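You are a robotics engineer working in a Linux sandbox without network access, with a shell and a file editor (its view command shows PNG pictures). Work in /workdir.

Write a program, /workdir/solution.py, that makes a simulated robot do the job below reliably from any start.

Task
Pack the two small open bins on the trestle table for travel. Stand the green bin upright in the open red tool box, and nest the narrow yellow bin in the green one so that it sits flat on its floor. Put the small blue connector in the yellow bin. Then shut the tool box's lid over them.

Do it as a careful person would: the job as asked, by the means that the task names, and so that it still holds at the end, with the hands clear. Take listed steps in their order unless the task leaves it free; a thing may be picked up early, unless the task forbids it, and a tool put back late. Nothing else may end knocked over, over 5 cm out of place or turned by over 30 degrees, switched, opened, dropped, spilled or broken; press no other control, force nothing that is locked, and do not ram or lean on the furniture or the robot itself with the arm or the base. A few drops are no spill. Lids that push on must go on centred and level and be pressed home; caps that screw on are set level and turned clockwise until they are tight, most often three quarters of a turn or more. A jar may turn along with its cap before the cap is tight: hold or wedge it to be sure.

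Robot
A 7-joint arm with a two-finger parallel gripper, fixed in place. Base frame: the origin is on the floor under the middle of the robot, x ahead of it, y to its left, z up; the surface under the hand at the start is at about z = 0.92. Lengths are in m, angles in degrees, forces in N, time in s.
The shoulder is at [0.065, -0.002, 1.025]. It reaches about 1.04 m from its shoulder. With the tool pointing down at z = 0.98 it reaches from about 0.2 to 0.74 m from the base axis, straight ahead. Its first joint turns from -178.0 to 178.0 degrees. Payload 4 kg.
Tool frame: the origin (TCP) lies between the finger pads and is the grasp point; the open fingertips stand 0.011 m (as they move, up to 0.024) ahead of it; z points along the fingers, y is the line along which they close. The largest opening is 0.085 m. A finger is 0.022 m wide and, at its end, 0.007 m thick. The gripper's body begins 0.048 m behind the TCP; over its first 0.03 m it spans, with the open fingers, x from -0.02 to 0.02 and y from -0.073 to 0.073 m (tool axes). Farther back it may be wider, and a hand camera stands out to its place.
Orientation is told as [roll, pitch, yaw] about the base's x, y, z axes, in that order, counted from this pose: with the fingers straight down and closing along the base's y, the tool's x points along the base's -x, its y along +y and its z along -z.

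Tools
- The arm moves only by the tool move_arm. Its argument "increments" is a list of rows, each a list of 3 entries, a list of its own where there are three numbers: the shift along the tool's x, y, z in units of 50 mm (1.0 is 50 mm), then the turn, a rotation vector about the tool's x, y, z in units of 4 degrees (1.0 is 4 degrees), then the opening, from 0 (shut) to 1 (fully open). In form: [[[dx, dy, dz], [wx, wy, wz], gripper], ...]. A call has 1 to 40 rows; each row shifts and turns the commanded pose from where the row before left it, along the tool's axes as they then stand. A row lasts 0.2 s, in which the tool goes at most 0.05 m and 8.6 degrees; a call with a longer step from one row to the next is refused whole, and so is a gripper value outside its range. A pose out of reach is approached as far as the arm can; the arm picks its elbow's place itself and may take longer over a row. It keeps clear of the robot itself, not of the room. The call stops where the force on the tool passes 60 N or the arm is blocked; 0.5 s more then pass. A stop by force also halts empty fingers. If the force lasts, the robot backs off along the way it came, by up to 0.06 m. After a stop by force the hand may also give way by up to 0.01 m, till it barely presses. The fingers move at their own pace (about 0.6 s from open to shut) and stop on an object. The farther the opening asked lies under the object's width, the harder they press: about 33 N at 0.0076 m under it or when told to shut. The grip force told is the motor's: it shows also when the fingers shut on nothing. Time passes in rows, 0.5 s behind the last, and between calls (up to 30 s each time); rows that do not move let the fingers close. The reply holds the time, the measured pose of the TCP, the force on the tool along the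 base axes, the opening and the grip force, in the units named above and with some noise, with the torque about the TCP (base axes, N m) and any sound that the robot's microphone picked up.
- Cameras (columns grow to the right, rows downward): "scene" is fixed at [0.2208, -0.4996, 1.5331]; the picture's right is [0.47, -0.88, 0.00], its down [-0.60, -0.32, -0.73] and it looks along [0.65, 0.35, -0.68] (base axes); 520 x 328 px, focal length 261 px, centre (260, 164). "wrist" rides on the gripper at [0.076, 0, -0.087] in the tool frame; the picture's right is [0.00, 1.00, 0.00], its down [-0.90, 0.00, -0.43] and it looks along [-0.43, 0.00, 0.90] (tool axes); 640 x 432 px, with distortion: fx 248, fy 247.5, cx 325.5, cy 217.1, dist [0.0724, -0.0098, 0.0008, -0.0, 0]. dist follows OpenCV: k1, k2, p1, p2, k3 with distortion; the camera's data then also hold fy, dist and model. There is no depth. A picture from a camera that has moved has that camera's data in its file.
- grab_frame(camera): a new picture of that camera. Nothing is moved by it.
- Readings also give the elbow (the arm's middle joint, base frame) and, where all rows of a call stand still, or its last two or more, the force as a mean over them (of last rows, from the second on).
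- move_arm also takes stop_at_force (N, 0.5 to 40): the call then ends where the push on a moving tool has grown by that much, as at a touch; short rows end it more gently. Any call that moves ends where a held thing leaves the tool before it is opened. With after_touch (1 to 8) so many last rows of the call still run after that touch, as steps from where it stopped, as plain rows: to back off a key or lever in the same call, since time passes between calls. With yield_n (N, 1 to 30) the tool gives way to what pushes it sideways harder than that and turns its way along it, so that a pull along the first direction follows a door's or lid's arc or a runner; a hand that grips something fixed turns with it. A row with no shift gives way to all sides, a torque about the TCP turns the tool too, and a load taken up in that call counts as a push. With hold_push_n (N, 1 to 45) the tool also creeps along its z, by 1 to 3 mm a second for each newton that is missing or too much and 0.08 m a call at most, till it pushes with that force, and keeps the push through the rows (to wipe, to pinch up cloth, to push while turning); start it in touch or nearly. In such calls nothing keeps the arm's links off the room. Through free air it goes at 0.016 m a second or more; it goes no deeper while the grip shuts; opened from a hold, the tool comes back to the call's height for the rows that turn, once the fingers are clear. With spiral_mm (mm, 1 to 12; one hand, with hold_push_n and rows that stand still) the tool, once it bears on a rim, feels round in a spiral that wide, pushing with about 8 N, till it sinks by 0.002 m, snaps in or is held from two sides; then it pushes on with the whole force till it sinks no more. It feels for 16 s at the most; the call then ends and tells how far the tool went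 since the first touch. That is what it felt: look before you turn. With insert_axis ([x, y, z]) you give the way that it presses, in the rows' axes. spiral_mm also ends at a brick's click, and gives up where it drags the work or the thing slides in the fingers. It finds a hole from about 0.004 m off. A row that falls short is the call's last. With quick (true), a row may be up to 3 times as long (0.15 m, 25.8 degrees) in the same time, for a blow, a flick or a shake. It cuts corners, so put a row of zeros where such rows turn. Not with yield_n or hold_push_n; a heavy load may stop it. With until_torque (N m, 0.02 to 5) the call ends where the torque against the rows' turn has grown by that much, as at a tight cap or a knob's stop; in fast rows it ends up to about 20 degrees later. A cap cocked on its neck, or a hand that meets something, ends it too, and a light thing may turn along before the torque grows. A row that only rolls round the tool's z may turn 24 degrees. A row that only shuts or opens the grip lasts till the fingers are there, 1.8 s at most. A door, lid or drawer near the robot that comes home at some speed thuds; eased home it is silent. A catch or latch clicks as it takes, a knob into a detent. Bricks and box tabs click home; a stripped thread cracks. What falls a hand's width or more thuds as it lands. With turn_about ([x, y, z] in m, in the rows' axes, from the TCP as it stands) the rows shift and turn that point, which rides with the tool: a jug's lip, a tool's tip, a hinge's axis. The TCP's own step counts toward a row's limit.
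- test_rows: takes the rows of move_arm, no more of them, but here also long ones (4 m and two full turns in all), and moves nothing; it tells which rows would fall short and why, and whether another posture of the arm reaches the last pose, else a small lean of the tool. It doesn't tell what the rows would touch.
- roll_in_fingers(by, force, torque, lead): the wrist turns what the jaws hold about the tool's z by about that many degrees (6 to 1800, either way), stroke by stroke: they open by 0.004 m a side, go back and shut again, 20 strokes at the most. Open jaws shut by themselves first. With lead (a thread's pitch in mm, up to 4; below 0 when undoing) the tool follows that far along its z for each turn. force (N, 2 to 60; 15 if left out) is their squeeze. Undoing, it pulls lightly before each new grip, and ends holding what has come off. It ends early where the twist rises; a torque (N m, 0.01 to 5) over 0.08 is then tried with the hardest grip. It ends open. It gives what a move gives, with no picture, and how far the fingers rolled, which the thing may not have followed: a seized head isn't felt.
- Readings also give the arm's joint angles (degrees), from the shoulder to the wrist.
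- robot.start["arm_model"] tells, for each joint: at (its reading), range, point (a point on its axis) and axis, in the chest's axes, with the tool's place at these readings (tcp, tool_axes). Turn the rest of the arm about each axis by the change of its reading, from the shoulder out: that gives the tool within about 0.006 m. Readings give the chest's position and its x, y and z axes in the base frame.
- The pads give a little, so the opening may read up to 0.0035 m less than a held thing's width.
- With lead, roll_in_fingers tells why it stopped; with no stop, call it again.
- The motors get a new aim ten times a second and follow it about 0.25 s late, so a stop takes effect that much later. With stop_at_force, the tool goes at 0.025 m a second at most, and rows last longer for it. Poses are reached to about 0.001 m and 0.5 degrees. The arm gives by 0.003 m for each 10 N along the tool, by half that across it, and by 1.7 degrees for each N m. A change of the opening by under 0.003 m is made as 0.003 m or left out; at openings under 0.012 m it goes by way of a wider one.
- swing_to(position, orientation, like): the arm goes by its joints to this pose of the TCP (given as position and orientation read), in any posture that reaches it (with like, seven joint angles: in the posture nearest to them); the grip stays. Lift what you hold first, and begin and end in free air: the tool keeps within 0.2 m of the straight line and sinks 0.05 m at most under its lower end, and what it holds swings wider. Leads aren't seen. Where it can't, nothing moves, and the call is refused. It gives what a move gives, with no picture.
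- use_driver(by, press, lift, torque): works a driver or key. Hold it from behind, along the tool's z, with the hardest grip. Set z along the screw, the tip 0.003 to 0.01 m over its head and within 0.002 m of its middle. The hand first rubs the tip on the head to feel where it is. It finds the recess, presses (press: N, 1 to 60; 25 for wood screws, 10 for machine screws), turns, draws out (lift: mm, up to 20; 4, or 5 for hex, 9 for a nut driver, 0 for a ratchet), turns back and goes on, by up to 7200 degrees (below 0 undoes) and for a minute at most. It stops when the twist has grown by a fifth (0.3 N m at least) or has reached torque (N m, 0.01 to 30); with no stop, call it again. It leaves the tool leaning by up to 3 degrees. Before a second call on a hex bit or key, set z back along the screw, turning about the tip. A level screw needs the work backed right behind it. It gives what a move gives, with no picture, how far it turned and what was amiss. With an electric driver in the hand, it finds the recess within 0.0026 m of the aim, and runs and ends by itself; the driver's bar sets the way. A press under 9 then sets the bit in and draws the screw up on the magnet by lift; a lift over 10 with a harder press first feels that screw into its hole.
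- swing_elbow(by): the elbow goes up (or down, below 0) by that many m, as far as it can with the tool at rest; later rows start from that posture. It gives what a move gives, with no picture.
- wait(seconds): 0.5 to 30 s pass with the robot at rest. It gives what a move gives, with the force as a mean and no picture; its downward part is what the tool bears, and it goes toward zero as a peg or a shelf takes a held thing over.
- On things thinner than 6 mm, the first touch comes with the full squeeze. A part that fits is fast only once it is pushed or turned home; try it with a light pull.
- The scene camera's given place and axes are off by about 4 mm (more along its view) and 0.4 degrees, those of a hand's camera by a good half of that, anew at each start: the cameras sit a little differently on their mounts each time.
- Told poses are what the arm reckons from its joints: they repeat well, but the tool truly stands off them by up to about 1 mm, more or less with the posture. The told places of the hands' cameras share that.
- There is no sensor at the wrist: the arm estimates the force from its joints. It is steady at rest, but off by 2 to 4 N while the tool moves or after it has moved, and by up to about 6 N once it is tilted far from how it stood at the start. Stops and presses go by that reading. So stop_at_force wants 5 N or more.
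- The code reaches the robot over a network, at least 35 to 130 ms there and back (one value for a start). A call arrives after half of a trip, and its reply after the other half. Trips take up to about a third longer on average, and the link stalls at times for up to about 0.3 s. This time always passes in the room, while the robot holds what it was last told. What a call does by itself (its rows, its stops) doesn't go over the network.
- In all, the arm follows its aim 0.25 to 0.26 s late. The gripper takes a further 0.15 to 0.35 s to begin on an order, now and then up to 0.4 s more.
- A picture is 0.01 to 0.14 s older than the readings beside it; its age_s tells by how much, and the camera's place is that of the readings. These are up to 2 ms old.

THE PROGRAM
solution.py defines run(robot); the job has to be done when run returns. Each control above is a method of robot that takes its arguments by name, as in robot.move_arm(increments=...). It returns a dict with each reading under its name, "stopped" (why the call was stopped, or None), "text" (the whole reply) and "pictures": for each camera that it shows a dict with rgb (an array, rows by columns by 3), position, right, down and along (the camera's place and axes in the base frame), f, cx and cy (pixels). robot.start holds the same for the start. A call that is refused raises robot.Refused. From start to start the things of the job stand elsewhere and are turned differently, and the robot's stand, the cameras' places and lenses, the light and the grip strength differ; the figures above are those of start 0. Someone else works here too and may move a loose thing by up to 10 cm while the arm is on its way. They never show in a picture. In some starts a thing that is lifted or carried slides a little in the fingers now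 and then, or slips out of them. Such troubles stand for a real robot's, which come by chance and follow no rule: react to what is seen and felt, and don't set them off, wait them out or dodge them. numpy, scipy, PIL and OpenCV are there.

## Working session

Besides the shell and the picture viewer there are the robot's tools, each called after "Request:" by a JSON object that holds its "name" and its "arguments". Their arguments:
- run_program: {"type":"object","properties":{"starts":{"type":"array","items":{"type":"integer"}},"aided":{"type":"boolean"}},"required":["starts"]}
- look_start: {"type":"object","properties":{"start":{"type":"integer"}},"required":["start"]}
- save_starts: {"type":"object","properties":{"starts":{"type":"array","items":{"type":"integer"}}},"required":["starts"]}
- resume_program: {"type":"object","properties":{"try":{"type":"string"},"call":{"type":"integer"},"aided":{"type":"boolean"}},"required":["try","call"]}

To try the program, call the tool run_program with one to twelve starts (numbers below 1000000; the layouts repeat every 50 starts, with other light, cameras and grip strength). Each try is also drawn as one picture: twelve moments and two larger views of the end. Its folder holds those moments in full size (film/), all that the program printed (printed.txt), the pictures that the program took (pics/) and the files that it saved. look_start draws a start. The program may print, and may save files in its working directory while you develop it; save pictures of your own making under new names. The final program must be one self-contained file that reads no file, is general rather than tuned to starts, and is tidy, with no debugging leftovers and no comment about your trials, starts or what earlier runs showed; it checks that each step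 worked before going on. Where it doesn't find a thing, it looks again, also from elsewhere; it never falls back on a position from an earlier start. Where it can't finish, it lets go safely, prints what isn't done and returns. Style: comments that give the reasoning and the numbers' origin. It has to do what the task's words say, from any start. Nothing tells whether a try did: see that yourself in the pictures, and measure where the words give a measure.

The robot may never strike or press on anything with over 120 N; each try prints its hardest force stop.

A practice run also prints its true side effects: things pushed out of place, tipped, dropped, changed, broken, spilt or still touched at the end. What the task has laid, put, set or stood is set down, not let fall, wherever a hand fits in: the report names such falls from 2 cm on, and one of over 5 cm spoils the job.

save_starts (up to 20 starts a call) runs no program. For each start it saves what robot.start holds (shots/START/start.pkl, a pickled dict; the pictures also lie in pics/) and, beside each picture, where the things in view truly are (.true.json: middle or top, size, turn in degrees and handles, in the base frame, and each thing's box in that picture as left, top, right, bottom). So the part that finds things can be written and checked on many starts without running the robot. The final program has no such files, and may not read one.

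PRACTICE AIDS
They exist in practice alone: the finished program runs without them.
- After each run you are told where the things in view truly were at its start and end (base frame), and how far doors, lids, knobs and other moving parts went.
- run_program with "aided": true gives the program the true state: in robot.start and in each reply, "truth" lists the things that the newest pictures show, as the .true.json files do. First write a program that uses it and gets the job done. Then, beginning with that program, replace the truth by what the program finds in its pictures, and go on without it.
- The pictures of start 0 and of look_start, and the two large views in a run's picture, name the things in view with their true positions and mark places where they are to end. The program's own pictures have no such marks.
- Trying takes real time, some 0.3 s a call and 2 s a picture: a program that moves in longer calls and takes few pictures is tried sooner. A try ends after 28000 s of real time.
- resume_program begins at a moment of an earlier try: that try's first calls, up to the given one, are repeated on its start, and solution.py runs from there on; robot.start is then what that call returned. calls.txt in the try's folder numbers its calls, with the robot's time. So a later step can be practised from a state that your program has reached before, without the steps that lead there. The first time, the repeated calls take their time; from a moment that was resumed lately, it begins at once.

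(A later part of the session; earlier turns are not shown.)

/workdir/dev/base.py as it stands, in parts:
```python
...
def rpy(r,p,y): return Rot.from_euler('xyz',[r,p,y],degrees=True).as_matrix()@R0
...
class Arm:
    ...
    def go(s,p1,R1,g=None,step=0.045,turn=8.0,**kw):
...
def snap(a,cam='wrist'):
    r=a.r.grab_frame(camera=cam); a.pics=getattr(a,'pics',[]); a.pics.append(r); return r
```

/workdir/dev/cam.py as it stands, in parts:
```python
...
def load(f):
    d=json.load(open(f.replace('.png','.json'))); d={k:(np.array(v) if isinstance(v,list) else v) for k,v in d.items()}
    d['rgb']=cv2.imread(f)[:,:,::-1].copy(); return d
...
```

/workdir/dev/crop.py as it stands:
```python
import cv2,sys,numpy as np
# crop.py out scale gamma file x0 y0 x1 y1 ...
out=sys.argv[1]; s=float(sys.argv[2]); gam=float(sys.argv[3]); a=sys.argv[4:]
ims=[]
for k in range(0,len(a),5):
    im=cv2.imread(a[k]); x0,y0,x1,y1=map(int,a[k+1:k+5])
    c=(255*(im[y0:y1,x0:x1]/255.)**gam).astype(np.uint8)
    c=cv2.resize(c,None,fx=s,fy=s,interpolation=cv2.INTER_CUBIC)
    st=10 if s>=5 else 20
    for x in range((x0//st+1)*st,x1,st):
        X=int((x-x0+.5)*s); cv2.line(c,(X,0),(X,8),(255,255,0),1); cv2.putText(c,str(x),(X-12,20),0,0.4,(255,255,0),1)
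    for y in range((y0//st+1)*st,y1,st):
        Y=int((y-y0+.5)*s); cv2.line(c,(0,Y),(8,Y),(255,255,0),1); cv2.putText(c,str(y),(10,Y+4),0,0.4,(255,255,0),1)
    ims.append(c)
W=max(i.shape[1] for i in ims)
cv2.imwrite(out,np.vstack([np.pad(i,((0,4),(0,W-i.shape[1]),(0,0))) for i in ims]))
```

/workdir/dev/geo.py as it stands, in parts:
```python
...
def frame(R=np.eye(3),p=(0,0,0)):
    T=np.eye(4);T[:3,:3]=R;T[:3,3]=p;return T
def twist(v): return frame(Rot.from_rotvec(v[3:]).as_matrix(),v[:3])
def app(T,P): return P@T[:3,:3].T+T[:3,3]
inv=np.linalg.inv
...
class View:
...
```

Request:
{"name": "run_program", "arguments": {"starts": [0,22], "aided": true}}

```text
start 0: the program ran to its end; ended at 37 s after 34 calls; force stops 0; side effects: none; picture: runs/005_start0/film.png
truly, at the start (base frame, m): parts bin middle [0.41, 0.103, 0.96], turned -176.0 degrees; red tool box inside top [0.73, -0.05, 0.927], turned -90.0 degrees; parts bin middle [0.371, -0.148, 0.947], turned 146.0 degrees; battery connector middle [0.56, -0.106, 0.932], turned -165.0 degrees; red tool box lid middle [0.878, -0.05, 1.105], turned to 100.0 degrees (shut 0.0, open 100.0); red tool box latch middle [0.62, -0.185, 0.994], turned to 80.0 degrees (shut 0.0, open 80.0); hexacopter fourth motor middle [0.324, 0.311, 1.044], turned to 0.0 degrees (shut 0.0, open 360.0); battery lead middle [0.371, -0.319, 0.93], turned -90.0 degrees; right folding arm middle [0.381, 0.355, 1.193], turned to -0.0 degrees (shut 0.0, open 70.0); satellite antenna middle [0.49, -0.35, 0.949], turned -90.0 degrees; hexacopter fifth motor middle [0.679, 0.202, 1.039], turned to 0.0 degrees (shut 0.0, open 360.0); red tool box middle [0.72, -0.05, 0.964], turned -90.0 degrees; far right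 folding arm middle [0.656, 0.263, 1.195], turned to -0.0 degrees (shut 0.0, open 72.0)
truly, at the end (base frame, m): parts bin middle [0.41, 0.103, 0.96], turned -176.0 degrees; red tool box inside top [0.73, -0.05, 0.927], turned -90.0 degrees; parts bin middle [0.371, -0.148, 0.947], turned 146.0 degrees; battery connector middle [0.56, -0.106, 0.932], turned -165.0 degrees; red tool box lid middle [0.878, -0.05, 1.105], turned to 100.0 degrees (shut 0.0, open 100.0); hexacopter fifth motor middle [0.679, 0.202, 1.039], turned to 0.0 degrees (shut 0.0, open 360.0); hexacopter fourth motor middle [0.324, 0.311, 1.044], turned to 0.0 degrees (shut 0.0, open 360.0); far right folding arm middle [0.656, 0.263, 1.195], turned to -0.0 degrees (shut 0.0, open 72.0); red tool box middle [0.72, -0.05, 0.964], turned -90.0 degrees; red tool box latch middle [0.62, -0.185, 0.994], turned to 80.0 degrees (shut 0.0, open 80.0); right folding arm middle [0.381, 0.355, 1.193], turned to -0.0 degrees (shut 0.0, open 70.0)
truly, parts that move: red tool box lid turns from 0 (shut) to 100 (open) degrees: 100 at the start, 100 to 100 on the way, 100 at the end; red tool box latch turns from 0 (shut) to 80 (open) degrees: 80 at the start, 80 to 80 on the way, 80 at the end; hexacopter fourth motor turns from 0 (shut) to 360 (open) degrees: 0 at the start, 0 to 0 on the way, 0 at the end; right folding arm turns from 0 (shut) to 70 (open) degrees: -0 at the start, -0 to -0 on the way, -0 at the end; hexacopter fifth motor turns from 0 (shut) to 360 (open) degrees: 0 at the start, 0 to 0 on the way, 0 at the end; far right folding arm turns from 0 (shut) to 72 (open) degrees: -0 at the start, -0 to -0 on the way, -0 at the end
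15.1, 5.4, -25.9, 91.7, 2.6, 83.2, -101.1] el [0.094, -0.0151, 1.444] t 28.7 []
{'name': 'parts bin', 'centre': [0.41, 0.103, 0.96], 'size': [0.196, 0.15, 0.08], 'yaw': -176.0, 'tilt': 0, 'foot_top_z': [0.92, 1.0]}
go [0.3309 0.0874 1.04  ] -> [0.3303, 0.0875, 1.0402] [0.1, -0.2, 94.0] err [-0.6  0.1  0.2] [0.2 0.1 0. ] None F [-1.3, -0.5, 0.3] w 0.0 q [-12.3, -1.5, -28.6, 109.0, -1.0, 72.3, -102.0] el [0.045, -0.0029, 1.445] t 29.9 []
[0.41, 0.103, 0.96] -176.0
go [0.3309 0.0874 1.012 ] -> [0.3311, 0.0871, 1.0239] [0.2, -0.2, 94.0] err [ 0.2 -0.3 11.9] [0.2 0.2 0. ] stopped in row 7: the force on the tool changed by as much as was asked; the commanded pose now lies on the row's line, as far along as the tool got F [-1.9, 0.1, 1.8] w 0.0 q [-11.9, -0.4, -28.8, 111.3, -0.4, 69.2, -102.7] el [0.053, -0.0052, 1.4459] t 31.9 []
time: 31.9
position: [0.3311, 0.0871, 1.0239]
orientation: [0.2, -0.2, 94.0]
force: [-1.9, 0.1, 1.8]
ft_torque: [-0.06, -0.23, 0.07]
grip_width: 0.0
grasp_force: 26.5
joint angles: [-11.9, -0.4, -28.8, 111.3, -0.4, 69.2, -102.7]
elbow: [0.053, -0.0052, 1.4459]
joints allow a turn about the tool's z 
go [0.3309 0.0874 1.04  ] -> [0.3311, 0.0877, 1.0402] [-0.1, 0.3, 93.9] err [0.2 0.3 0.2] [-0.3 -0.1 -0.1] None F [0.5, -0.3, -0.6] w 0.0 q [-11.8, -1.5, -28.7, 109.0, -0.4, 72.2, -102.8] el [0.0451, -0.0031, 1.4449] t 32.7 []
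go [0.4905 0.0986 1.04  ] -> [0.4912, 0.099, 1.039] [-0.1, 0.0, 94.0] err [ 0.7  0.4 -1. ] [ 0.  -0.1 -0. ] None F [-2.8, 0.1, 0.5] w 0.0 q [-5.4, 21.1, -26.4, 84.1, 9.6, 76.9, -107.6] el [0.208, -0.0199, 1.418] t 34.2 []
[0.41, 0.103, 0.96] -176.0
go [0.4905 0.0986 1.012 ] -> [0.4898, 0.0986, 1.0234] [-0.3, 0.0, 94.0] err [-0.7 -0.  11.4] [ 0.  -0.3 -0. ] stopped in row 6: the force on the tool changed by as much as was asked; the commanded pose now lies on the row's line, as far along as the tool got F [-1.8, 0.9, 0.9] w 0.0 q [-5.2, 21.4, -26.0, 86.6, 9.7, 74.0, -107.9] el [0.2101, -0.02, 1.418] t 36.2 []
time: 36.2
position: [0.4898, 0.0986, 1.0234]
orientation: [-0.3, 0.0, 94.0]
force: [-1.8, 0.9, 0.9]
ft_torque: [-0.21, -0.28, -0.16]
grip_width: 0.0
grasp_force: 26.3
joint angles: [-5.2, 21.4, -26.0, 86.6, 9.7, 74.0, -107.9]
elbow: [0.2101, -0.02, 1.418]
joints allow a turn about the tool's z of: 
go [0.4905 0.0986 1.04  ] -> [0.4906, 0.099, 1.04] [0.4, -0.2, 94.0] err [0.1 0.4 0. ] [0.2 0.4 0. ] None F [-1.6, -0.6, -1.9] w 0.0 q [-5.2, 21.3, -25.9, 83.5, 9.0, 77.6, -107.2] el [0.2091, -0.0198, 1.4178] t 37.0 []

start 22: the program ran to its end; ended at 39 s after 34 calls; force stops 0; side effects: none; picture: runs/005_start22/film.png
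truly, at the start (base frame, m): parts bin middle [0.37, 0.072, 0.96], turned -178.0 degrees; red tool box inside top [0.68, -0.05, 0.927], turned -90.0 degrees; parts bin middle [0.39, -0.164, 0.947], turned 109.0 degrees; battery connector middle [0.547, -0.345, 0.932], turned 13.0 degrees; red tool box lid middle [0.828, -0.05, 1.105], turned to 100.0 degrees (shut 0.0, open 100.0); red tool box latch middle [0.57, -0.185, 0.994], turned to 80.0 degrees (shut 0.0, open 80.0); battery lead middle [0.321, -0.319, 0.93], turned -90.0 degrees; red tool box middle [0.67, -0.05, 0.964], turned -90.0 degrees; satellite antenna middle [0.44, -0.35, 0.949], turned -90.0 degrees; hexacopter fifth motor middle [0.629, 0.202, 1.039], turned to 0.0 degrees (shut 0.0, open 360.0); hexacopter fourth motor middle [0.274, 0.311, 1.044], turned to 0.0 degrees (shut 0.0, open 360.0); right folding arm middle [0.331, 0.355, 1.193], turned to -0.0 degrees (shut 0.0, open 70.0)
truly, at the end (base frame, m): parts bin middle [0.37, 0.072, 0.96], turned -178.0 degrees; red tool box inside top [0.68, -0.05, 0.927], turned -90.0 degrees; parts bin middle [0.39, -0.164, 0.947], turned 109.0 degrees; battery connector middle [0.547, -0.345, 0.932], turned 13.0 degrees; red tool box lid middle [0.828, -0.05, 1.105], turned to 100.0 degrees (shut 0.0, open 100.0); hexacopter fifth motor middle [0.629, 0.202, 1.039], turned to 0.0 degrees (shut 0.0, open 360.0); red tool box middle [0.67, -0.05, 0.964], turned -90.0 degrees; red tool box latch middle [0.57, -0.185, 0.994], turned to 80.0 degrees (shut 0.0, open 80.0); far right folding arm middle [0.606, 0.263, 1.195], turned to -0.0 degrees (shut 0.0, open 72.0); hexacopter fourth motor middle [0.274, 0.311, 1.044], turned to 0.0 degrees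 (shut 0.0, open 360.0); right folding arm middle [0.331, 0.355, 1.193], turned to -0.0 degrees (shut 0.0, open 70.0); battery lead middle [0.321, -0.319, 0.93], turned -90.0 degrees; satellite antenna middle [0.44, -0.35, 0.949], turned -90.0 degrees
truly, parts that move: red tool box lid turns from 0 (shut) to 100 (open) degrees: 100 at the start, 100 to 100 on the way, 100 at the end; red tool box latch turns from 0 (shut) to 80 (open) degrees: 80 at the start, 80 to 80 on the way, 80 at the end; hexacopter fifth motor turns from 0 (shut) to 360 (open) degrees: 0 at the start, 0 to 0 on the way, 0 at the end; hexacopter fourth motor turns from 0 (shut) to 360 (open) degrees: 0 at the start, 0 to 0 on the way, 0 at the end; right folding arm turns from 0 (shut) to 70 (open) degrees: -0 at the start, -0 to -0 on the way, -0 at the end; far right folding arm turns from 0 (shut) to 72 (open) degrees: -0 at the start, -0 to -0 on the way, -0 at the end
5.8, -25.2, 91.2, 2.7, 83.8, -101.4] el [0.0972, -0.016, 1.4439] t 30.1 []
{'name': 'parts bin', 'centre': [0.37, 0.072, 0.96], 'size': [0.196, 0.15, 0.08], 'yaw': -178.0, 'tilt': 0, 'foot_top_z': [0.92, 1.0]}
go [0.2904 0.0592 1.04  ] -> [0.2905, 0.0589, 1.0396] [-0.4, -0.3, 92.1] err [ 0.1 -0.3 -0.4] [ 0.3 -0.4  0.1] None F [-0.2, 0.6, 0.9] w 0.0 q [-19.6, -9.6, -27.2, 115.1, -4.9, 73.0, -93.9] el [-0.011, 0.0189, 1.4389] t 31.4 []
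[0.37, 0.072, 0.96] -178.0
go [0.2904 0.0592 1.012 ] -> [0.2912, 0.0593, 1.0234] [-0.1, 0.1, 92.1] err [ 0.8  0.1 11.4] [-0.1 -0.1  0.1] stopped in row 6: the force on the tool changed by as much as was asked; the commanded pose now lies on the row's line, as far along as the tool got F [-0.7, 0.2, 2.0] w 0.0 q [-19.2, -8.1, -28.3, 117.2, -4.0, 69.9, -95.4] el [-0.001, 0.015, 1.4409] t 33.4 []
time: 33.4
position: [0.2912, 0.0593, 1.0234]
orientation: [-0.1, 0.1, 92.1]
force: [-0.7, 0.2, 2.0]
ft_torque: [-0.08, -0.15, 0.07]
grip_width: 0.0
grasp_force: 25.7
joint angles: [-19.2, -8.1, -28.3, 117.2, -4.0, 69.9, -95.4]
elbow: [-0.001, 0.015, 1.4409]
joints allow a turn about the tool's z of
go [0.2904 0.0592 1.04  ] -> [0.2903, 0.0585, 1.0401] [0.0, 0.0, 92.0] err [-0.1 -0.7  0.1] [0. 0. 0.] None F [-0.9, 0.1, -0.1] w 0.0 q [-19.3, -9.2, -27.4, 114.8, -4.4, 73.4, -94.6] el [-0.0079, 0.0169, 1.44] t 34.2 []
go [0.4503 0.0648 1.04  ] -> [0.4495, 0.0656, 1.0393] [0.2, 0.0, 92.0] err [-0.8  0.8 -0.7] [-0.   0.2  0. ] None F [-0.4, -0.2, 0.2] w 0.0 q [-13.0, 15.1, -29.0, 92.3, 7.5, 74.8, -105.1] el [0.1631, -0.03, 1.432] t 36.4 []
[0.37, 0.072, 0.96] -178.0
go [0.4503 0.0648 1.012 ] -> [0.4493, 0.065, 1.0231] [0.3, 0.0, 92.0] err [-1.   0.2 11.1] [-0.   0.3  0. ] stopped in row 6: the force on the tool changed by as much as was asked; the commanded pose now lies on the row's line, as far along as the tool got F [-1.2, 0.4, 0.8] w 0.0 q [-12.8, 15.8, -28.6, 94.5, 7.8, 71.9, -105.3] el [0.1681, -0.0311, 1.4301] t 38.3 []
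time: 38.3
position: [0.4493, 0.065, 1.0231]
orientation: [0.3, 0.0, 92.0]
force: [-1.2, 0.4, 0.8]
ft_torque: [-0.19, -0.08, 0.1]
grip_width: 0.0
grasp_force: 25.2
joint angles: [-12.8, 15.8, -28.6, 94.5, 7.8, 71.9, -105.3]
elbow: [0.1681, -0.0311, 1.4301]
joints allow a turn about the tool's z of: 
go [0.4503 0.0648 1.04  ] -> [0.4507, 0.0649, 1.0401] [-0.2, 0.1, 92.0] err [0.4 0.1 0.1] [-0.1 -0.2  0. ] None F [0.3, 0.7, 0.3] w 0.0 q [-12.7, 14.9, -28.5, 92.4, 7.5, 74.4, -104.9] el [0.1612, -0.0289, 1.4321] t 39.0 []
```

```bash
cd /workdir; head -42 runs/005_start22/printed.txt | cut -c1-230; grep "cam in" runs/005_start0/printed.txt; P=runs/005_start0/pics; ls $P | grep scene.png; F=($(ls $P/*scene.png)); python3 dev/crop.py dev/c.png 3 0.6 ${F[1]} 0 0 420 328 ${F[2]} 0 0 420 328
```

```text
start [0.371, -0.0469, 1.1292] [0.0, 0.0, 0.0] None F [0.0, 0.0, 0.0] w 0.0851 0.0 q [-121.8, -29.1, -70.4, 89.8, -27.7, 99.6, -131.0] [0.1631, 0.1842, 1.3889] 0.0
swing [0.42, 0.0003, 1.1495] [0.1, 0.0, 90.1] None F [-0.7, -1.2, 1.5] w 0.0851 0.0 q [2.3, 6.3, 2.9, 80.8, -0.3, 93.1, -89.3] [0.1061, -0.004, 1.4431] 6.3
time: 6.3
position: [0.42, 0.0003, 1.1495]
orientation: [0.1, 0.0, 90.1]
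force: [-0.7, -1.2, 1.5]
ft_torque: [0.05, -0.29, 0.02]
grip_width: 0.0851
grasp_force: 0.0
joint angles: [2.3, 6.3, 2.9, 80.8, -0.3, 93.1, -89.3]
elbow: [0.1061, -0.004, 1.4431]
chest position: [0.0002, -0.0001, 1.0248]
chest axes: [[1.0, 0.0, 0.0], [0.0, 1.0, 0.0], [0.0, 0.0, 1.0]]
go [ 0.45 -0.05  1.15] -> [0.4498, -0.0503, 1.1503] [-0.1, -0.2, 89.8] err [-0.2 -0.3  0.3] [ 0.2 -0.1 -0.2] None F [-0.6, 0.1, 1.3] w 0.0 q [-3.0, 10.7, 6.2, 75.3, -1.4, 93.9, -81.3] el [0.139, -0.0088, 1.438] t 8.2 []
   cam in tool [ 75.8   0.8 -86.7] [-0.43    0.0015  0.9028] [-1.0e-04  1.0e+00 -1.7e-03] [ 0.4486 -0.1264  1.2367]
zero [0.4498, -0.0503, 1.1504] [-0.1, -0.2, 89.8] None F [-0.5, -0.1, 1.4] w 0.0 26.7 q [-3.0, 10.7, 6.2, 75.3, -1.4, 94.0, -81.3] [0.139, -0.0088, 1.438] 9.1
zero [0.4498, -0.0503, 1.1504] [-0.1, -0.2, 89.8] None F [-0.6, 0.1, 1.3] w 0.0 27.0 q [-3.0, 10.7, 6.2, 75.3, -1.4, 94.0, -81.3] [0.139, -0.0088, 1.438] 9.9
zero [0.4498, -0.0503, 1.1504] [-0.1, -0.2, 89.8] None F [-0.6, 0.0, 1.4] w 0.0 27.1 q [-3.0, 10.7, 6.2, 75.3, -1.4, 94.0, -81.3] [0.139, -0.0088, 1.438] 10.7
   cam in tool [ 75.8   0.8 -86.7] [-0.4301  0.0014  0.9028] [-1.0e-04  1.0e+00 -1.6e-03] [ 0.4486 -0.1264  1.2368]
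go [ 0.45 -0.05  1.15] -> [0.4499, -0.0498, 1.1504] [0.0, 0.2, 90.2] err [-0.1  0.2  0.4] [-0.2 -0.   0.2] None F [-0.9, -0.8, 1.9] w 0.0 q [-2.7, 10.8, 6.0, 75.3, -1.0, 94.0, -81.2] el [0.139, -0.0088, 1.438] t 11.6 []
go [ 0.45 -0.05  1.15] -> [0.4499, -0.0499, 1.1504] [0.0, 0.1, 90.2] err [-0.1  0.1  0.4] [-0.1 -0.   0.2] None F [-0.8, -0.8, 1.8] w 0.0 q [-2.7, 10.8, 6.1, 75.3, -1.0, 94.0, -81.2] el [0.139, -0.0088, 1.438] t 12.4 []
go [ 0.45 -0.05  1.15] -> [0.45, -0.05, 1.1495] [0.0, 0.1, 89.7] err [ 0.   0.  -0.5] [-0.1  0.  -0.3] None F [-0.7, -0.5, 1.6] w 0.0 q [-2.7, 10.8, 6.1, 75.5, -1.0, 93.8, -81.7] el [0.139, -0.0088, 1.438] t 13.2 []
   cam in tool [ 75.9   1.1 -86.7] [-4.291e-01  5.000e-04  9.034e-01] [-2.e-04  1.e+00 -7.e-04] [ 0.4485 -0.1257  1.2363]
1mm [0.4507, -0.0513, 1.1495] [0.0, 0.1, 89.7] None F [-0.7, -0.6, 0.8] w 0.0 27.0 q [-2.8, 10.9, 6.2, 75.3, -1.0, 93.9, -81.5] [0.14, -0.0091, 1.438] 14.2
1mm [0.4504, -0.0523, 1.1491] [0.0, 0.1, 89.2] None F [-0.6, -0.5, 1.2] w 0.0 27.3 q [-2.9, 10.9, 6.3, 75.3, -1.1, 93.8, -81.8] [0.14, -0.0091, 1.438] 15.0
1mm [0.4502, -0.0534, 1.1494] [0.0, 0.1, 89.2] None F [-0.4, -0.1, 1.3] w 0.0 27.6 q [-3.0, 10.8, 6.4, 75.4, -1.1, 93.8, -81.7] [0.139, -0.01, 1.4379] 15.8
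1mm [0.4499, -0.0544, 1.1494] [0.0, 0.1, 89.2] None F [-0.4, 0.2, 1.0] w 0.0 27.4 q [-3.1, 10.8, 6.4, 75.4, -1.1, 93.8, -81.5] [0.139, -0.01, 1.4379] 16.6
50mm [0.3996, -0.0531, 1.1493] [-0.1, 0.0, 88.7] None F [0.0, -0.1, 0.8] w 0.0 27.1 q [-3.3, 3.8, 6.4, 83.7, -0.4, 92.5, -81.7] [0.088, -0.007, 1.4452] 17.5
50mm [0.4506, -0.0547, 1.1491] [0.2, 0.0, 88.7] None F [-0.9, 0.1, -0.1] w 0.0 27.1 q [-3.0, 11.1, 6.7, 75.1, -1.2, 94.1, -81.8] [0.1411, -0.01, 1.4382] 18.3
50mm [0.4, -0.0535, 1.1491] [-0.2, 0.0, 88.7] None F [0.5, -0.8, 0.6] w 0.0 26.9 q [-3.2, 3.8, 6.6, 83.6, -0.5, 92.5, -81.6] [0.0889, -0.007, 1.4449] 19.1
50mm [0.4507, -0.0546, 1.1496] [0.2, 0.0, 88.7] None F [-0.4, 0.1, 0.2] w 0.0 26.9 q [-2.9, 11.0, 6.8, 75.1, -1.2, 94.1, -81.8] [0.141, -0.0102, 1.438] 19.9
   cam in tool [ 75.9   1.6 -86.1] [-0.4295  0.0014  0.9031] [-3.0e-04  1.0e+00 -1.6e-03] [ 0.4477 -0.1305  1.2357]
go [ 0.4  -0.35  1.2 ] -> [0.4015, -0.3492, 1.2002] [-0.3, 0.0, 120.0] err [1.5 0.8 0.2] [ 0.1 -0.3  0. ] None F [-0.6, 0.4, 0.0] w 0.0 q [-39.9, 27.4, 14.1, 42.2, -7.2, 110.9, -10.1] el [0.2062, -0.129, 1.3979] t 22.7 []
go [ 0.4  -0.3   1.25] -> [0.3982, -0.3038, 1.2454] [-0.4, -0.1, 36.0] err [-1.8 -3.8 -4.6] [-0.3 -0.3  6. ] None F [-0.3, -0.2, 0.3] w 0.0851 q [-43.9, 24.8, -4.4, 37.2, 2.1, 117.7, -103.1] el [0.1832, -0.1262, 1.4068] t 26.9 []
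go [0.4  0.05 1.1 ] -> [0.4014, 0.0497, 1.0992] [0.2, 0.3, 89.8] err [ 1.4 -0.3 -0.8] [-0.3  0.2 -0.2] None F [-0.2, -0.9, 1.9] w 0.0 q [-14.2, 5.8, -25.2, 91.2, 2.7, 83.8, -101.4] el [0.0972, -0.016, 1.4439] t 30.1 []
{'name': 'parts bin', 'centre': [0.37, 0.072, 0.96], 'size': [0.196, 0.15, 0.08], 'yaw': -178.0, 'tilt': 0, 'foot_top_z': [0.92, 1.0]}
go [0.2904 0.0592 1.04  ] -> [0.2905, 0.0589, 1.0396] [-0.4, -0.3, 92.1] err [ 0.1 -0.3 -0.4] [ 0.3 -0.4  0.1] None F [-0.2, 0.6, 0.9] w 0.0 q [-19.6, -9.6, -27.2, 115.1, -4.9, 73.0, -93.9] el [-0.011, 0.0189, 1.4389] t 31.4 []
[0.37, 0.072, 0.96] -178.0
go [0.2904 0.0592 1.012 ] -> [0.2912, 0.0593, 1.0234] [-0.1, 0.1, 92.1] err [ 0.8  0.1 11.4] [-0.1 -0.1  0.1] stopped in row 6: the force on the tool changed by as much as was asked; the commanded pose now lies on the row's line, 
time: 33.4
position: [0.2912, 0.0593, 1.0234]
orientation: [-0.1, 0.1, 92.1]
   cam in tool [ 74.9  -0.4 -86.9] [-4.306e-01  5.000e-04  9.026e-01] [ 5.e-04  1.e+00 -3.e-04] [ 0.4503 -0.1256  1.2364]
   cam in tool [ 74.9  -0.4 -86.8] [-4.306e-01  6.000e-04  9.026e-01] [ 4.e-04  1.e+00 -4.e-04] [ 0.4503 -0.1256  1.2363]
   cam in tool [ 74.6  -0.1 -86.8] [-0.43   -0.      0.9029] [4.e-04 1.e+00 3.e-04] [ 0.4494 -0.1256  1.2368]
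   cam in tool [ 75.   -0.3 -86.7] [-4.301e-01 -9.000e-04  9.028e-01] [5.0e-04 1.0e+00 1.2e-03] [ 0.4495 -0.1297  1.2371]
000_scene.png
026_scene.png
028_scene.png
```

View /workdir/dev/c.png

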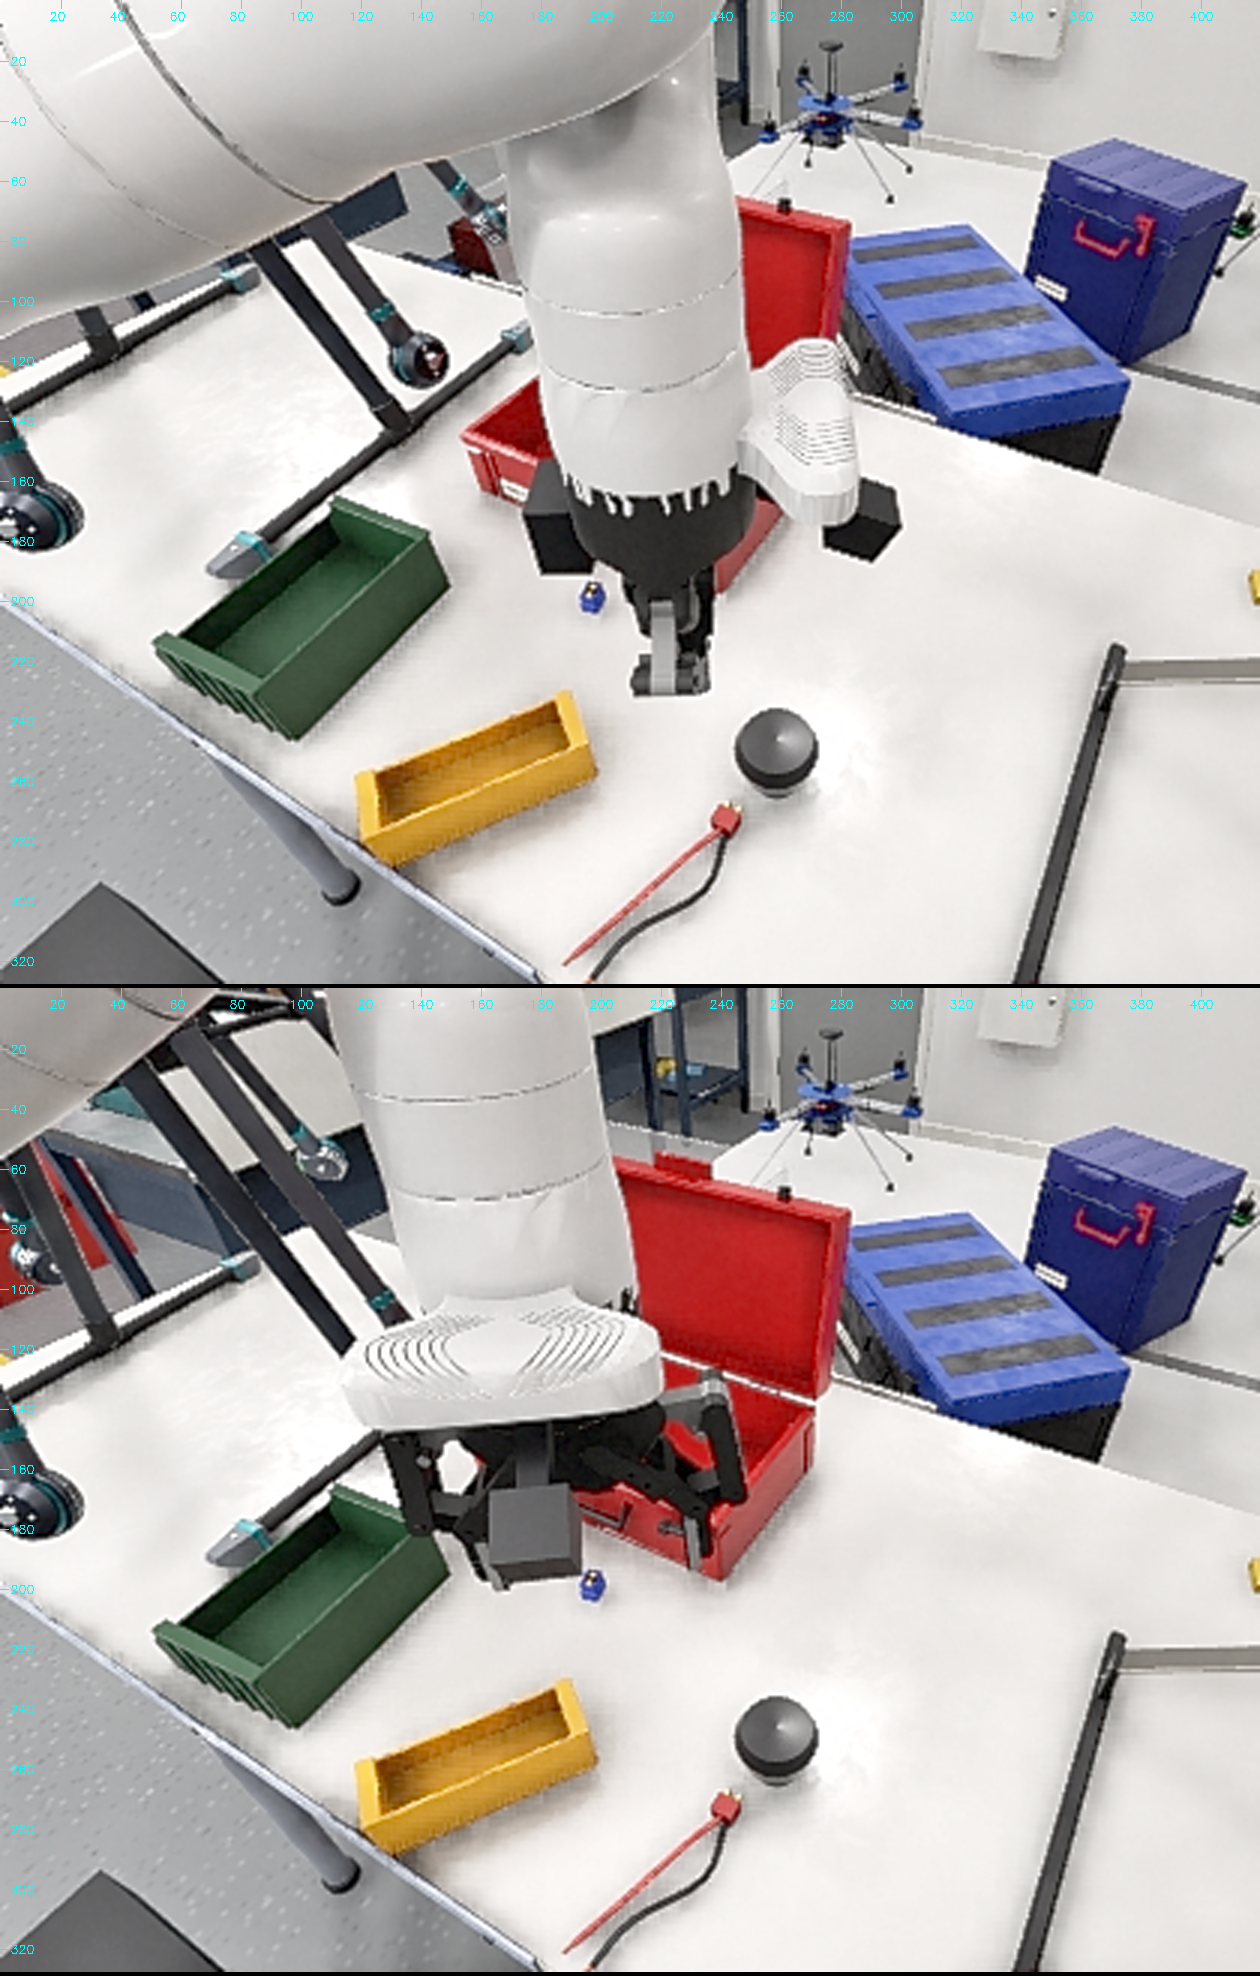

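```bash
cd /workdir/dev; cat > t4.py <<'E'
from geo import *
np.set_printoptions(suppress=True,linewidth=200,precision=1)
PP=pickle.load(open('/workdir/runs/004_start0/pics.pkl','rb')); views=[View(r['pictures']['wrist']) for r in PP]
m,jit=pickle.load(open('mount0.pkl','rb'))
def ray(v,u,w,m=m):
    d=v.d; K=np.array([[d['f'],0,d['cx']],[0,d.get('fy',d['f']),d['cy']],[0,0,1.]])
    n=cv2.undistortPointsIter(np.array([[[u,w]]],float),K,np.array(d.get('dist',np.zeros(5)),float),None,None,(3,50,1e-9))[0,0]
    C=v.told@twist(m); r=C[:3,:3]@[n[0],n[1],1]; return C[:3,3],r/np.linalg.norm(r)
def tri(obs):
    A=np.zeros((3,3));b=np.zeros(3)
    for o,r in obs: M=np.eye(3)-np.outer(r,r);A+=M;b+=M@o
    return np.linalg.solve(A,b)
a=np.radians(100); U=np.array([-np.cos(a),0,np.sin(a)]);N=np.array([np.sin(a),0,np.cos(a)]); piv=np.array([.832,-.05,1.007])
L=lambda p:1000*np.array([(p-piv)@U,p[1]-piv[1],(p-piv)@N])
f61=lambda X,Y:ray(views[25],X/3.2-.5,(Y-644)/3.2-.5); f59=lambda X,Y:ray(views[24],60+X/3.2-.5,40+(Y-1096)/3.2-.5)
print('radial, y, normal')
print('tab tipL',L(tri([f61(1028,1038),f59(834,1433)])),'tipR',L(tri([f61(1383,1030),f59(1112,1433)])))
print('rim corner',L(tri([f61(38,852),f59(75,1335)])),'inner',L(tri([f61(84,822),f59(107,1303)])))
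print('peg tip',L(tri([f61(458,975),f59(392,1413)])),L(tri([f61(527,975),f59(455,1413)])))
def on(ob,ax,val):
    o,r=ob; n=[U,np.array([0,1.,0]),N][ax]; t=(val/1000-(o-piv)@n)/(r@n); return L(o+t*r)
print('top corner',on(f61(262,964),1,-160),'tab base',on(f61(1028,955),0,202),on(f61(1383,953),0,202),'tab tip far',on(f61(1028,1052),0,222),'peg base',on(f61(456,908),0,202),on(f61(545,997),0,218))
# hand parts from the scene pictures
P5=pickle.load(open('/workdir/runs/005_start0/pics.pkl','rb')); sv=[View(r['pictures']['scene']) for r in P5 if 'scene' in r['pictures']]
R0=np.diag([-1.,1,-1])
for l in open('/workdir/runs/005_start0/printed.txt'):
    if '-0.35' in l[:25] or '-0.3 ' in l[:25]: print(l[:90])
T1=frame(Rot.from_euler('z',120,degrees=True).as_matrix()@R0,(.4,-.35,1.2))
for n,(X,Y) in dict(cube1=(902,520),cube2=(872,562),cube3=(824,535),cube4=(893,490),blk1=(540,575),blk2=(524,505),blk3=(540,463),blk4=(592,573),mod1=(856,500),mod2=(835,345),mod3=(860,440)).items():
    o,r=ray(sv[0],X/3-.5,Y/3-.5,np.zeros(6)); o=app(inv(T1),o); r=T1[:3,:3].T@r
    print(n,[1000*(o+r*(y-o[1])/r[1]) for y in(-.015,.015)],o*1000 if n=='cube1' else '')
E
python3 t4.py
```

```text
radial, y, normal
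tab tipL [ 273.     0.7 -111.8] tipR [ 275.4    6.7 -118.8]
rim corner [ 273.1  -15.  -118.3] inner [ 272.2  -15.  -117.6]
peg tip [ 274.2   -9.5 -117. ] [ 274.4   -7.8 -117.7]
top corner [ 202.  -160.    42.6] tab base [202.   -1.4  29.7] [202.   69.6  30.1] tab tip far [222.   -1.4  27.7] peg base [ 202.  -104.3   17.6] [218.  -88.3  16. ]
go [ 0.4  -0.35  1.2 ] -> [0.3998, -0.3495, 1.1993] [-0.2, 0.0, 119.6] err [-0.2  0.5 -0.7
go [ 0.4  -0.3   1.25] -> [0.3983, -0.3029, 1.2461] [-0.3, -0.1, 36.4] err [-1.7 -2.9 -3.9
cube1 [array([100.7, -15. , -89.3]), array([  93.3,   15. , -119.1])] [  40.   230.  -333.1]
cube2 [array([ 89.5, -15. , -62.1]), array([ 83.5,  15. , -95.3])] 
cube3 [array([ 66.4, -15. , -80.8]), array([  63.2,   15. , -111.7])] 
cube4 [array([  94.9,  -15. , -107.4]), array([  88.2,   15. , -135.1])] 
blk1 [array([-64.9, -15. , -58.3]), array([-52.,  15., -92.])] 
blk2 [array([ -62.3,  -15. , -103.1]), array([ -49.8,   15. , -131.3])] 
blk3 [array([ -50.7,  -15. , -126.3]), array([ -39.6,   15. , -151.6])] 
blk4 [array([-40.7, -15. , -58.9]), array([-30.9,  15. , -92.5])] 
mod1 [array([  79.5,  -15. , -102. ]), array([  74.6,   15. , -130.3])] 
mod2 [array([  66.8,  -15. , -179.6]), array([  63.5,   15. , -198.4])] 
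mod3 [array([  78.9,  -15. , -135.1]), array([  74.2,   15. , -159.4])] 
```

```bash
cd /workdir/dev; sed -i 's/views\[24\],60/views[23],60/; s/views\[25\]/views[24]/' t4.py; python3 t4.py | head -5
cd ..; cat dev/base.py > solution.py; cat >> solution.py <<'E'
def run(robot):
    a=Arm(robot)
    def lid():
        t=[t for t in snap(a,'scene')['truth'] if t['name']=='red tool box lid'][0]; print('    LID',t['now'],t['pivot']); return t
    t=lid(); piv=np.array(t['pivot'])
    def at(deg,rad,nor,y=0.033):
        g=np.radians(deg); return piv+rad*np.array([-np.cos(g),0,np.sin(g)])+nor*np.array([np.sin(g),0,np.cos(g)])+[0,y,0]
    def tilt(t,yaw=90): return Rot.from_euler('y',-t,degrees=True).as_matrix()@rpy(0,0,yaw)
    a.last=robot.swing_to(position=[0.42,0,1.15],orientation=[0,0,90],like=[0,5,0,85,0,90,-90])
    a.go([0.6,-0.02,1.25],tilt(45),1)
    # tab tip a little ahead of the TCP, between the open fingers
    R=tilt(55); P=at(100,0.218,0.032)
    a.go(P-R[:,2]*0.06,R); snap(a); lid()
    a.go(P+R[:,2]*0.01-R[:,1]*np.sign(R[2,1])*0.02,R,step=0.01,stop_at_force=8); snap(a); lid()
    for deg,tl in((95,55),(90,52),(85,48),(80,45),(75,42),(70,40),(60,40)):
        R=tilt(tl); P=at(deg,0.218,0.032)
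        a.go(P+R[:,2]*0.01-R[:,1]*np.sign(R[2,1])*0.035,R,step=0.01,stop_at_force=15); snap(a); lid()
    robot.wait(seconds=2); lid()
    pickle.dump(a.pics,open('pics.pkl','wb'))
E
```

```text
radial, y, normal
tab tipL [217.8  -2.2  25.1] tipR [218.3  66.7  20.9]
rim corner [ 201.2 -160.     2.5] inner [ 194.8 -154.5    4.6]
peg tip [ 214.7 -102.9   10.2] [214.8 -89.3   8.8]
top corner [ 201.  -160.    38.7] tab base [202.   -1.7  24. ] [202.   68.4  24.3] tab tip far [222.   -1.7  21.4] peg base [ 202.  -103.2   12.1] [218.  -87.2  10. ]
```

Request:
{"name": "run_program", "arguments": {"starts": [0], "aided": true}}

```text
start 0: the program ran to its end; ended at 28 s after 32 calls; force stops 0; side effects: red toolbox lid is still touched; picture: runs/006_start0/film.png
truly, at the start (base frame, m): parts bin middle [0.41, 0.103, 0.96], turned -176.0 degrees; red tool box inside top [0.73, -0.05, 0.927], turned -90.0 degrees; parts bin middle [0.371, -0.148, 0.947], turned 146.0 degrees; battery connector middle [0.56, -0.106, 0.932], turned -165.0 degrees; red tool box lid middle [0.878, -0.05, 1.105], turned to 100.0 degrees (shut 0.0, open 100.0); red tool box latch middle [0.62, -0.185, 0.994], turned to 80.0 degrees (shut 0.0, open 80.0); hexacopter fourth motor middle [0.324, 0.311, 1.044], turned to 0.0 degrees (shut 0.0, open 360.0); battery lead middle [0.371, -0.319, 0.93], turned -90.0 degrees; right folding arm middle [0.381, 0.355, 1.193], turned to -0.0 degrees (shut 0.0, open 70.0); satellite antenna middle [0.49, -0.35, 0.949], turned -90.0 degrees; hexacopter fifth motor middle [0.679, 0.202, 1.039], turned to 0.0 degrees (shut 0.0, open 360.0); red tool box middle [0.72, -0.05, 0.964], turned -90.0 degrees; far right folding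 arm middle [0.656, 0.263, 1.195], turned to -0.0 degrees (shut 0.0, open 72.0)
truly, at the end (base frame, m): parts bin middle [0.41, 0.103, 0.96], turned -176.0 degrees; red tool box inside top [0.73, -0.05, 0.927], turned -90.0 degrees; parts bin middle [0.371, -0.148, 0.947], turned 146.0 degrees; battery connector middle [0.56, -0.106, 0.932], turned -165.0 degrees; red tool box lid middle [0.808, -0.05, 1.112], turned to 62.1 degrees (shut 0.0, open 100.0); red tool box middle [0.72, -0.05, 0.964], turned -90.0 degrees; hexacopter fifth motor middle [0.679, 0.202, 1.039], turned to 0.0 degrees (shut 0.0, open 360.0); red tool box latch middle [0.62, -0.185, 0.994], turned to 80.0 degrees (shut 0.0, open 80.0); far right folding arm middle [0.656, 0.263, 1.195], turned to -0.0 degrees (shut 0.0, open 72.0)
truly, parts that move: red tool box lid turns from 0 (shut) to 100 (open) degrees: 100 at the start, 62.1 to 100 on the way, 62.1 at the end; red tool box latch turns from 0 (shut) to 80 (open) degrees: 80 at the start, 80 to 80 on the way, 80 at the end; hexacopter fourth motor turns from 0 (shut) to 360 (open) degrees: 0 at the start, 0 to 0 on the way, 0 at the end; right folding arm turns from 0 (shut) to 70 (open) degrees: -0 at the start, -0 to -0 on the way, -0 at the end; hexacopter fifth motor turns from 0 (shut) to 360 (open) degrees: 0 at the start, 0 to 0 on the way, 0 at the end; far right folding arm turns from 0 (shut) to 72 (open) degrees: -0 at the start, -0 to -0 on the way, -0 at the end; far left folding arm turns from 0 (shut) to 64 (open) degrees: -0 at the start, -0 to -0 on the way, -0 at the end; hexacopter sixth motor turns from 0 (shut) to 360 (open) degrees: 0 at the start, 0 to 0 on the way, 0 at the end
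 w 0.0853 q [1.0, 1.2, 5.2, 84.3, -4.2, 49.9, -84.3] el [0.069, -0.0048, 1.445] t 7.8 []
go [ 0.8522 -0.017   1.2505] -> [0.8525, -0.0161, 1.2512] [-55.1, 0.0, 90.3] err [0.3 0.9 0.7] [ 0.  -0.1  0.3] None F [-3.5, -0.8, 0.6] w 0.0853 q [0.7, 32.8, 6.2, 48.1, -8.3, 44.3, -84.1] el [0.2891, -0.0019, 1.3781] t 9.6 []
    LID 100.0 [0.832, -0.05, 1.007]
go [ 0.8981 -0.017   1.194 ] -> [0.8982, -0.0167, 1.1935] [-55.3, 0.0, 89.7] err [ 0.1  0.3 -0.5] [-0.  -0.3 -0.3] None F [-1.7, -3.5, 0.5] w 0.0853 q [0.9, 39.9, 6.5, 46.0, -8.9, 39.1, -84.4] el [0.33, -0.0011, 1.347] t 13.3 []
    LID 100.0 [0.832, -0.05, 1.007]
go [ 0.871 -0.017  1.187] -> [0.8705, -0.0169, 1.188] [-55.4, 0.0, 89.8] err [-0.5  0.1  1. ] [-0.  -0.4 -0.2] None F [-2.9, -1.3, -0.6] w 0.0853 q [1.0, 35.0, 6.0, 56.0, -8.9, 34.0, -83.4] el [0.3021, -0.0012, 1.369] t 15.2 []
    LID 100.0 [0.832, -0.05, 1.007]
go [ 0.8503 -0.017   1.1913] -> [0.8508, -0.0167, 1.1935] [-52.0, 0.0, 90.2] err [0.5 0.3 2.2] [-0.   0.   0.2] None F [-0.1, -1.2, 1.2] w 0.0853 q [0.9, 33.5, 6.1, 54.9, -8.7, 39.9, -83.3] el [0.293, -0.002, 1.3751] t 16.8 []
    LID 95.5 [0.832, -0.05, 1.007]
go [ 0.8289 -0.017   1.1943] -> [0.8285, -0.017, 1.1989] [-48.5, 0.1, 90.2] err [-0.4 -0.   4.6] [-0.1 -0.5  0.2] None F [1.4, 0.5, 5.2] w 0.0857 q [1.2, 32.0, 6.7, 54.0, -8.1, 45.9, -83.7] el [0.2841, -0.0011, 1.3809] t 18.4 []
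    LID 89.9 [0.832, -0.05, 1.007]
go [ 0.808  -0.017   1.1954] -> [0.8072, -0.0183, 1.1929] [-44.5, 0.1, 89.9] err [-0.8 -1.3 -2.5] [-0.1  0.5 -0.1] None F [-0.5, -0.3, 2.2] w 0.0853 q [1.4, 31.1, 7.3, 53.8, -7.6, 51.0, -84.4] el [0.2779, 0.0, 1.3849] t 20.0 []
    LID 82.1 [0.832, -0.05, 1.007]
go [ 0.7872 -0.017   1.195 ] -> [0.7874, -0.0163, 1.1913] [-41.5, -0.1, 89.8] err [ 0.2  0.7 -3.7] [ 0.1  0.5 -0.2] None F [-1.3, -1.7, 0.1] w 0.0853 q [0.5, 29.9, 4.9, 54.0, -5.1, 54.7, -86.1] el [0.27, -0.0031, 1.3889] t 21.7 []
    LID 77.0 [0.832, -0.05, 1.007]
go [ 0.7671 -0.017   1.1926] -> [0.7682, -0.017, 1.192] [-39.8, -0.3, 90.2] err [ 1.1 -0.  -0.6] [0.3 0.2 0.2] None F [-3.0, -1.0, -0.6] w 0.0853 q [0.0, 28.0, 4.5, 56.0, -5.4, 56.5, -85.3] el [0.258, -0.0049, 1.3961] t 23.2 []
    LID 72.8 [0.832, -0.05, 1.007]
go [ 0.7303 -0.017   1.1816] -> [0.7295, -0.0172, 1.1826] [-40.5, 0.2, 90.3] err [-0.8 -0.2  1. ] [-0.2 -0.5  0.3] None F [-3.1, -0.7, 2.5] w 0.0853 q [0.5, 21.5, 4.5, 68.2, -4.8, 49.9, -84.8] el [0.215, -0.004, 1.4161] t 25.6 []
    LID 62.1 [0.832, -0.05, 1.007]
    LID 62.1 [0.832, -0.05, 1.007]
```

```bash
cd /workdir; tail -3 runs/006_start0/calls.txt; cat dev/base.py > solution.py; cat >> solution.py <<'E'
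def run(robot):
    a=Arm(robot)
    def lid():
        t=[t for t in snap(a,'scene')['truth'] if t['name']=='red tool box lid'][0]; print('    LID',t['now'],t['pivot']); return t
    t=lid(); piv=np.array(t['pivot'])
    def at(deg,rad,nor,y=0.033):
        g=np.radians(deg); return piv+rad*np.array([-np.cos(g),0,np.sin(g)])+nor*np.array([np.sin(g),0,np.cos(g)])+[0,y,0]
    def tilt(t,yaw=90): return Rot.from_euler('y',-t,degrees=True).as_matrix()@rpy(0,0,yaw)
    for deg,tl,off in((60,40,0.015),(50,42,0.035),(50,42,0.015),(40,48,0.035),(40,48,0.015),(30,52,0.035),(30,52,0.015),(20,55,0.035),(20,55,0.015),(12,60,0.035),(12,60,0.02)):
        R=tilt(tl); P=at(deg,0.218,0.032)
        a.go(P+R[:,2]*0.005-R[:,1]*np.sign(R[2,1])*off,R,step=0.01,stop_at_force=15); lid()
    snap(a)
    robot.wait(seconds=2); lid()
    pickle.dump(a.pics,open('pics.pkl','wb'))
E
```

```text
30 25.7 s grab_frame
31 28.3 s wait
32 28.4 s grab_frame
```

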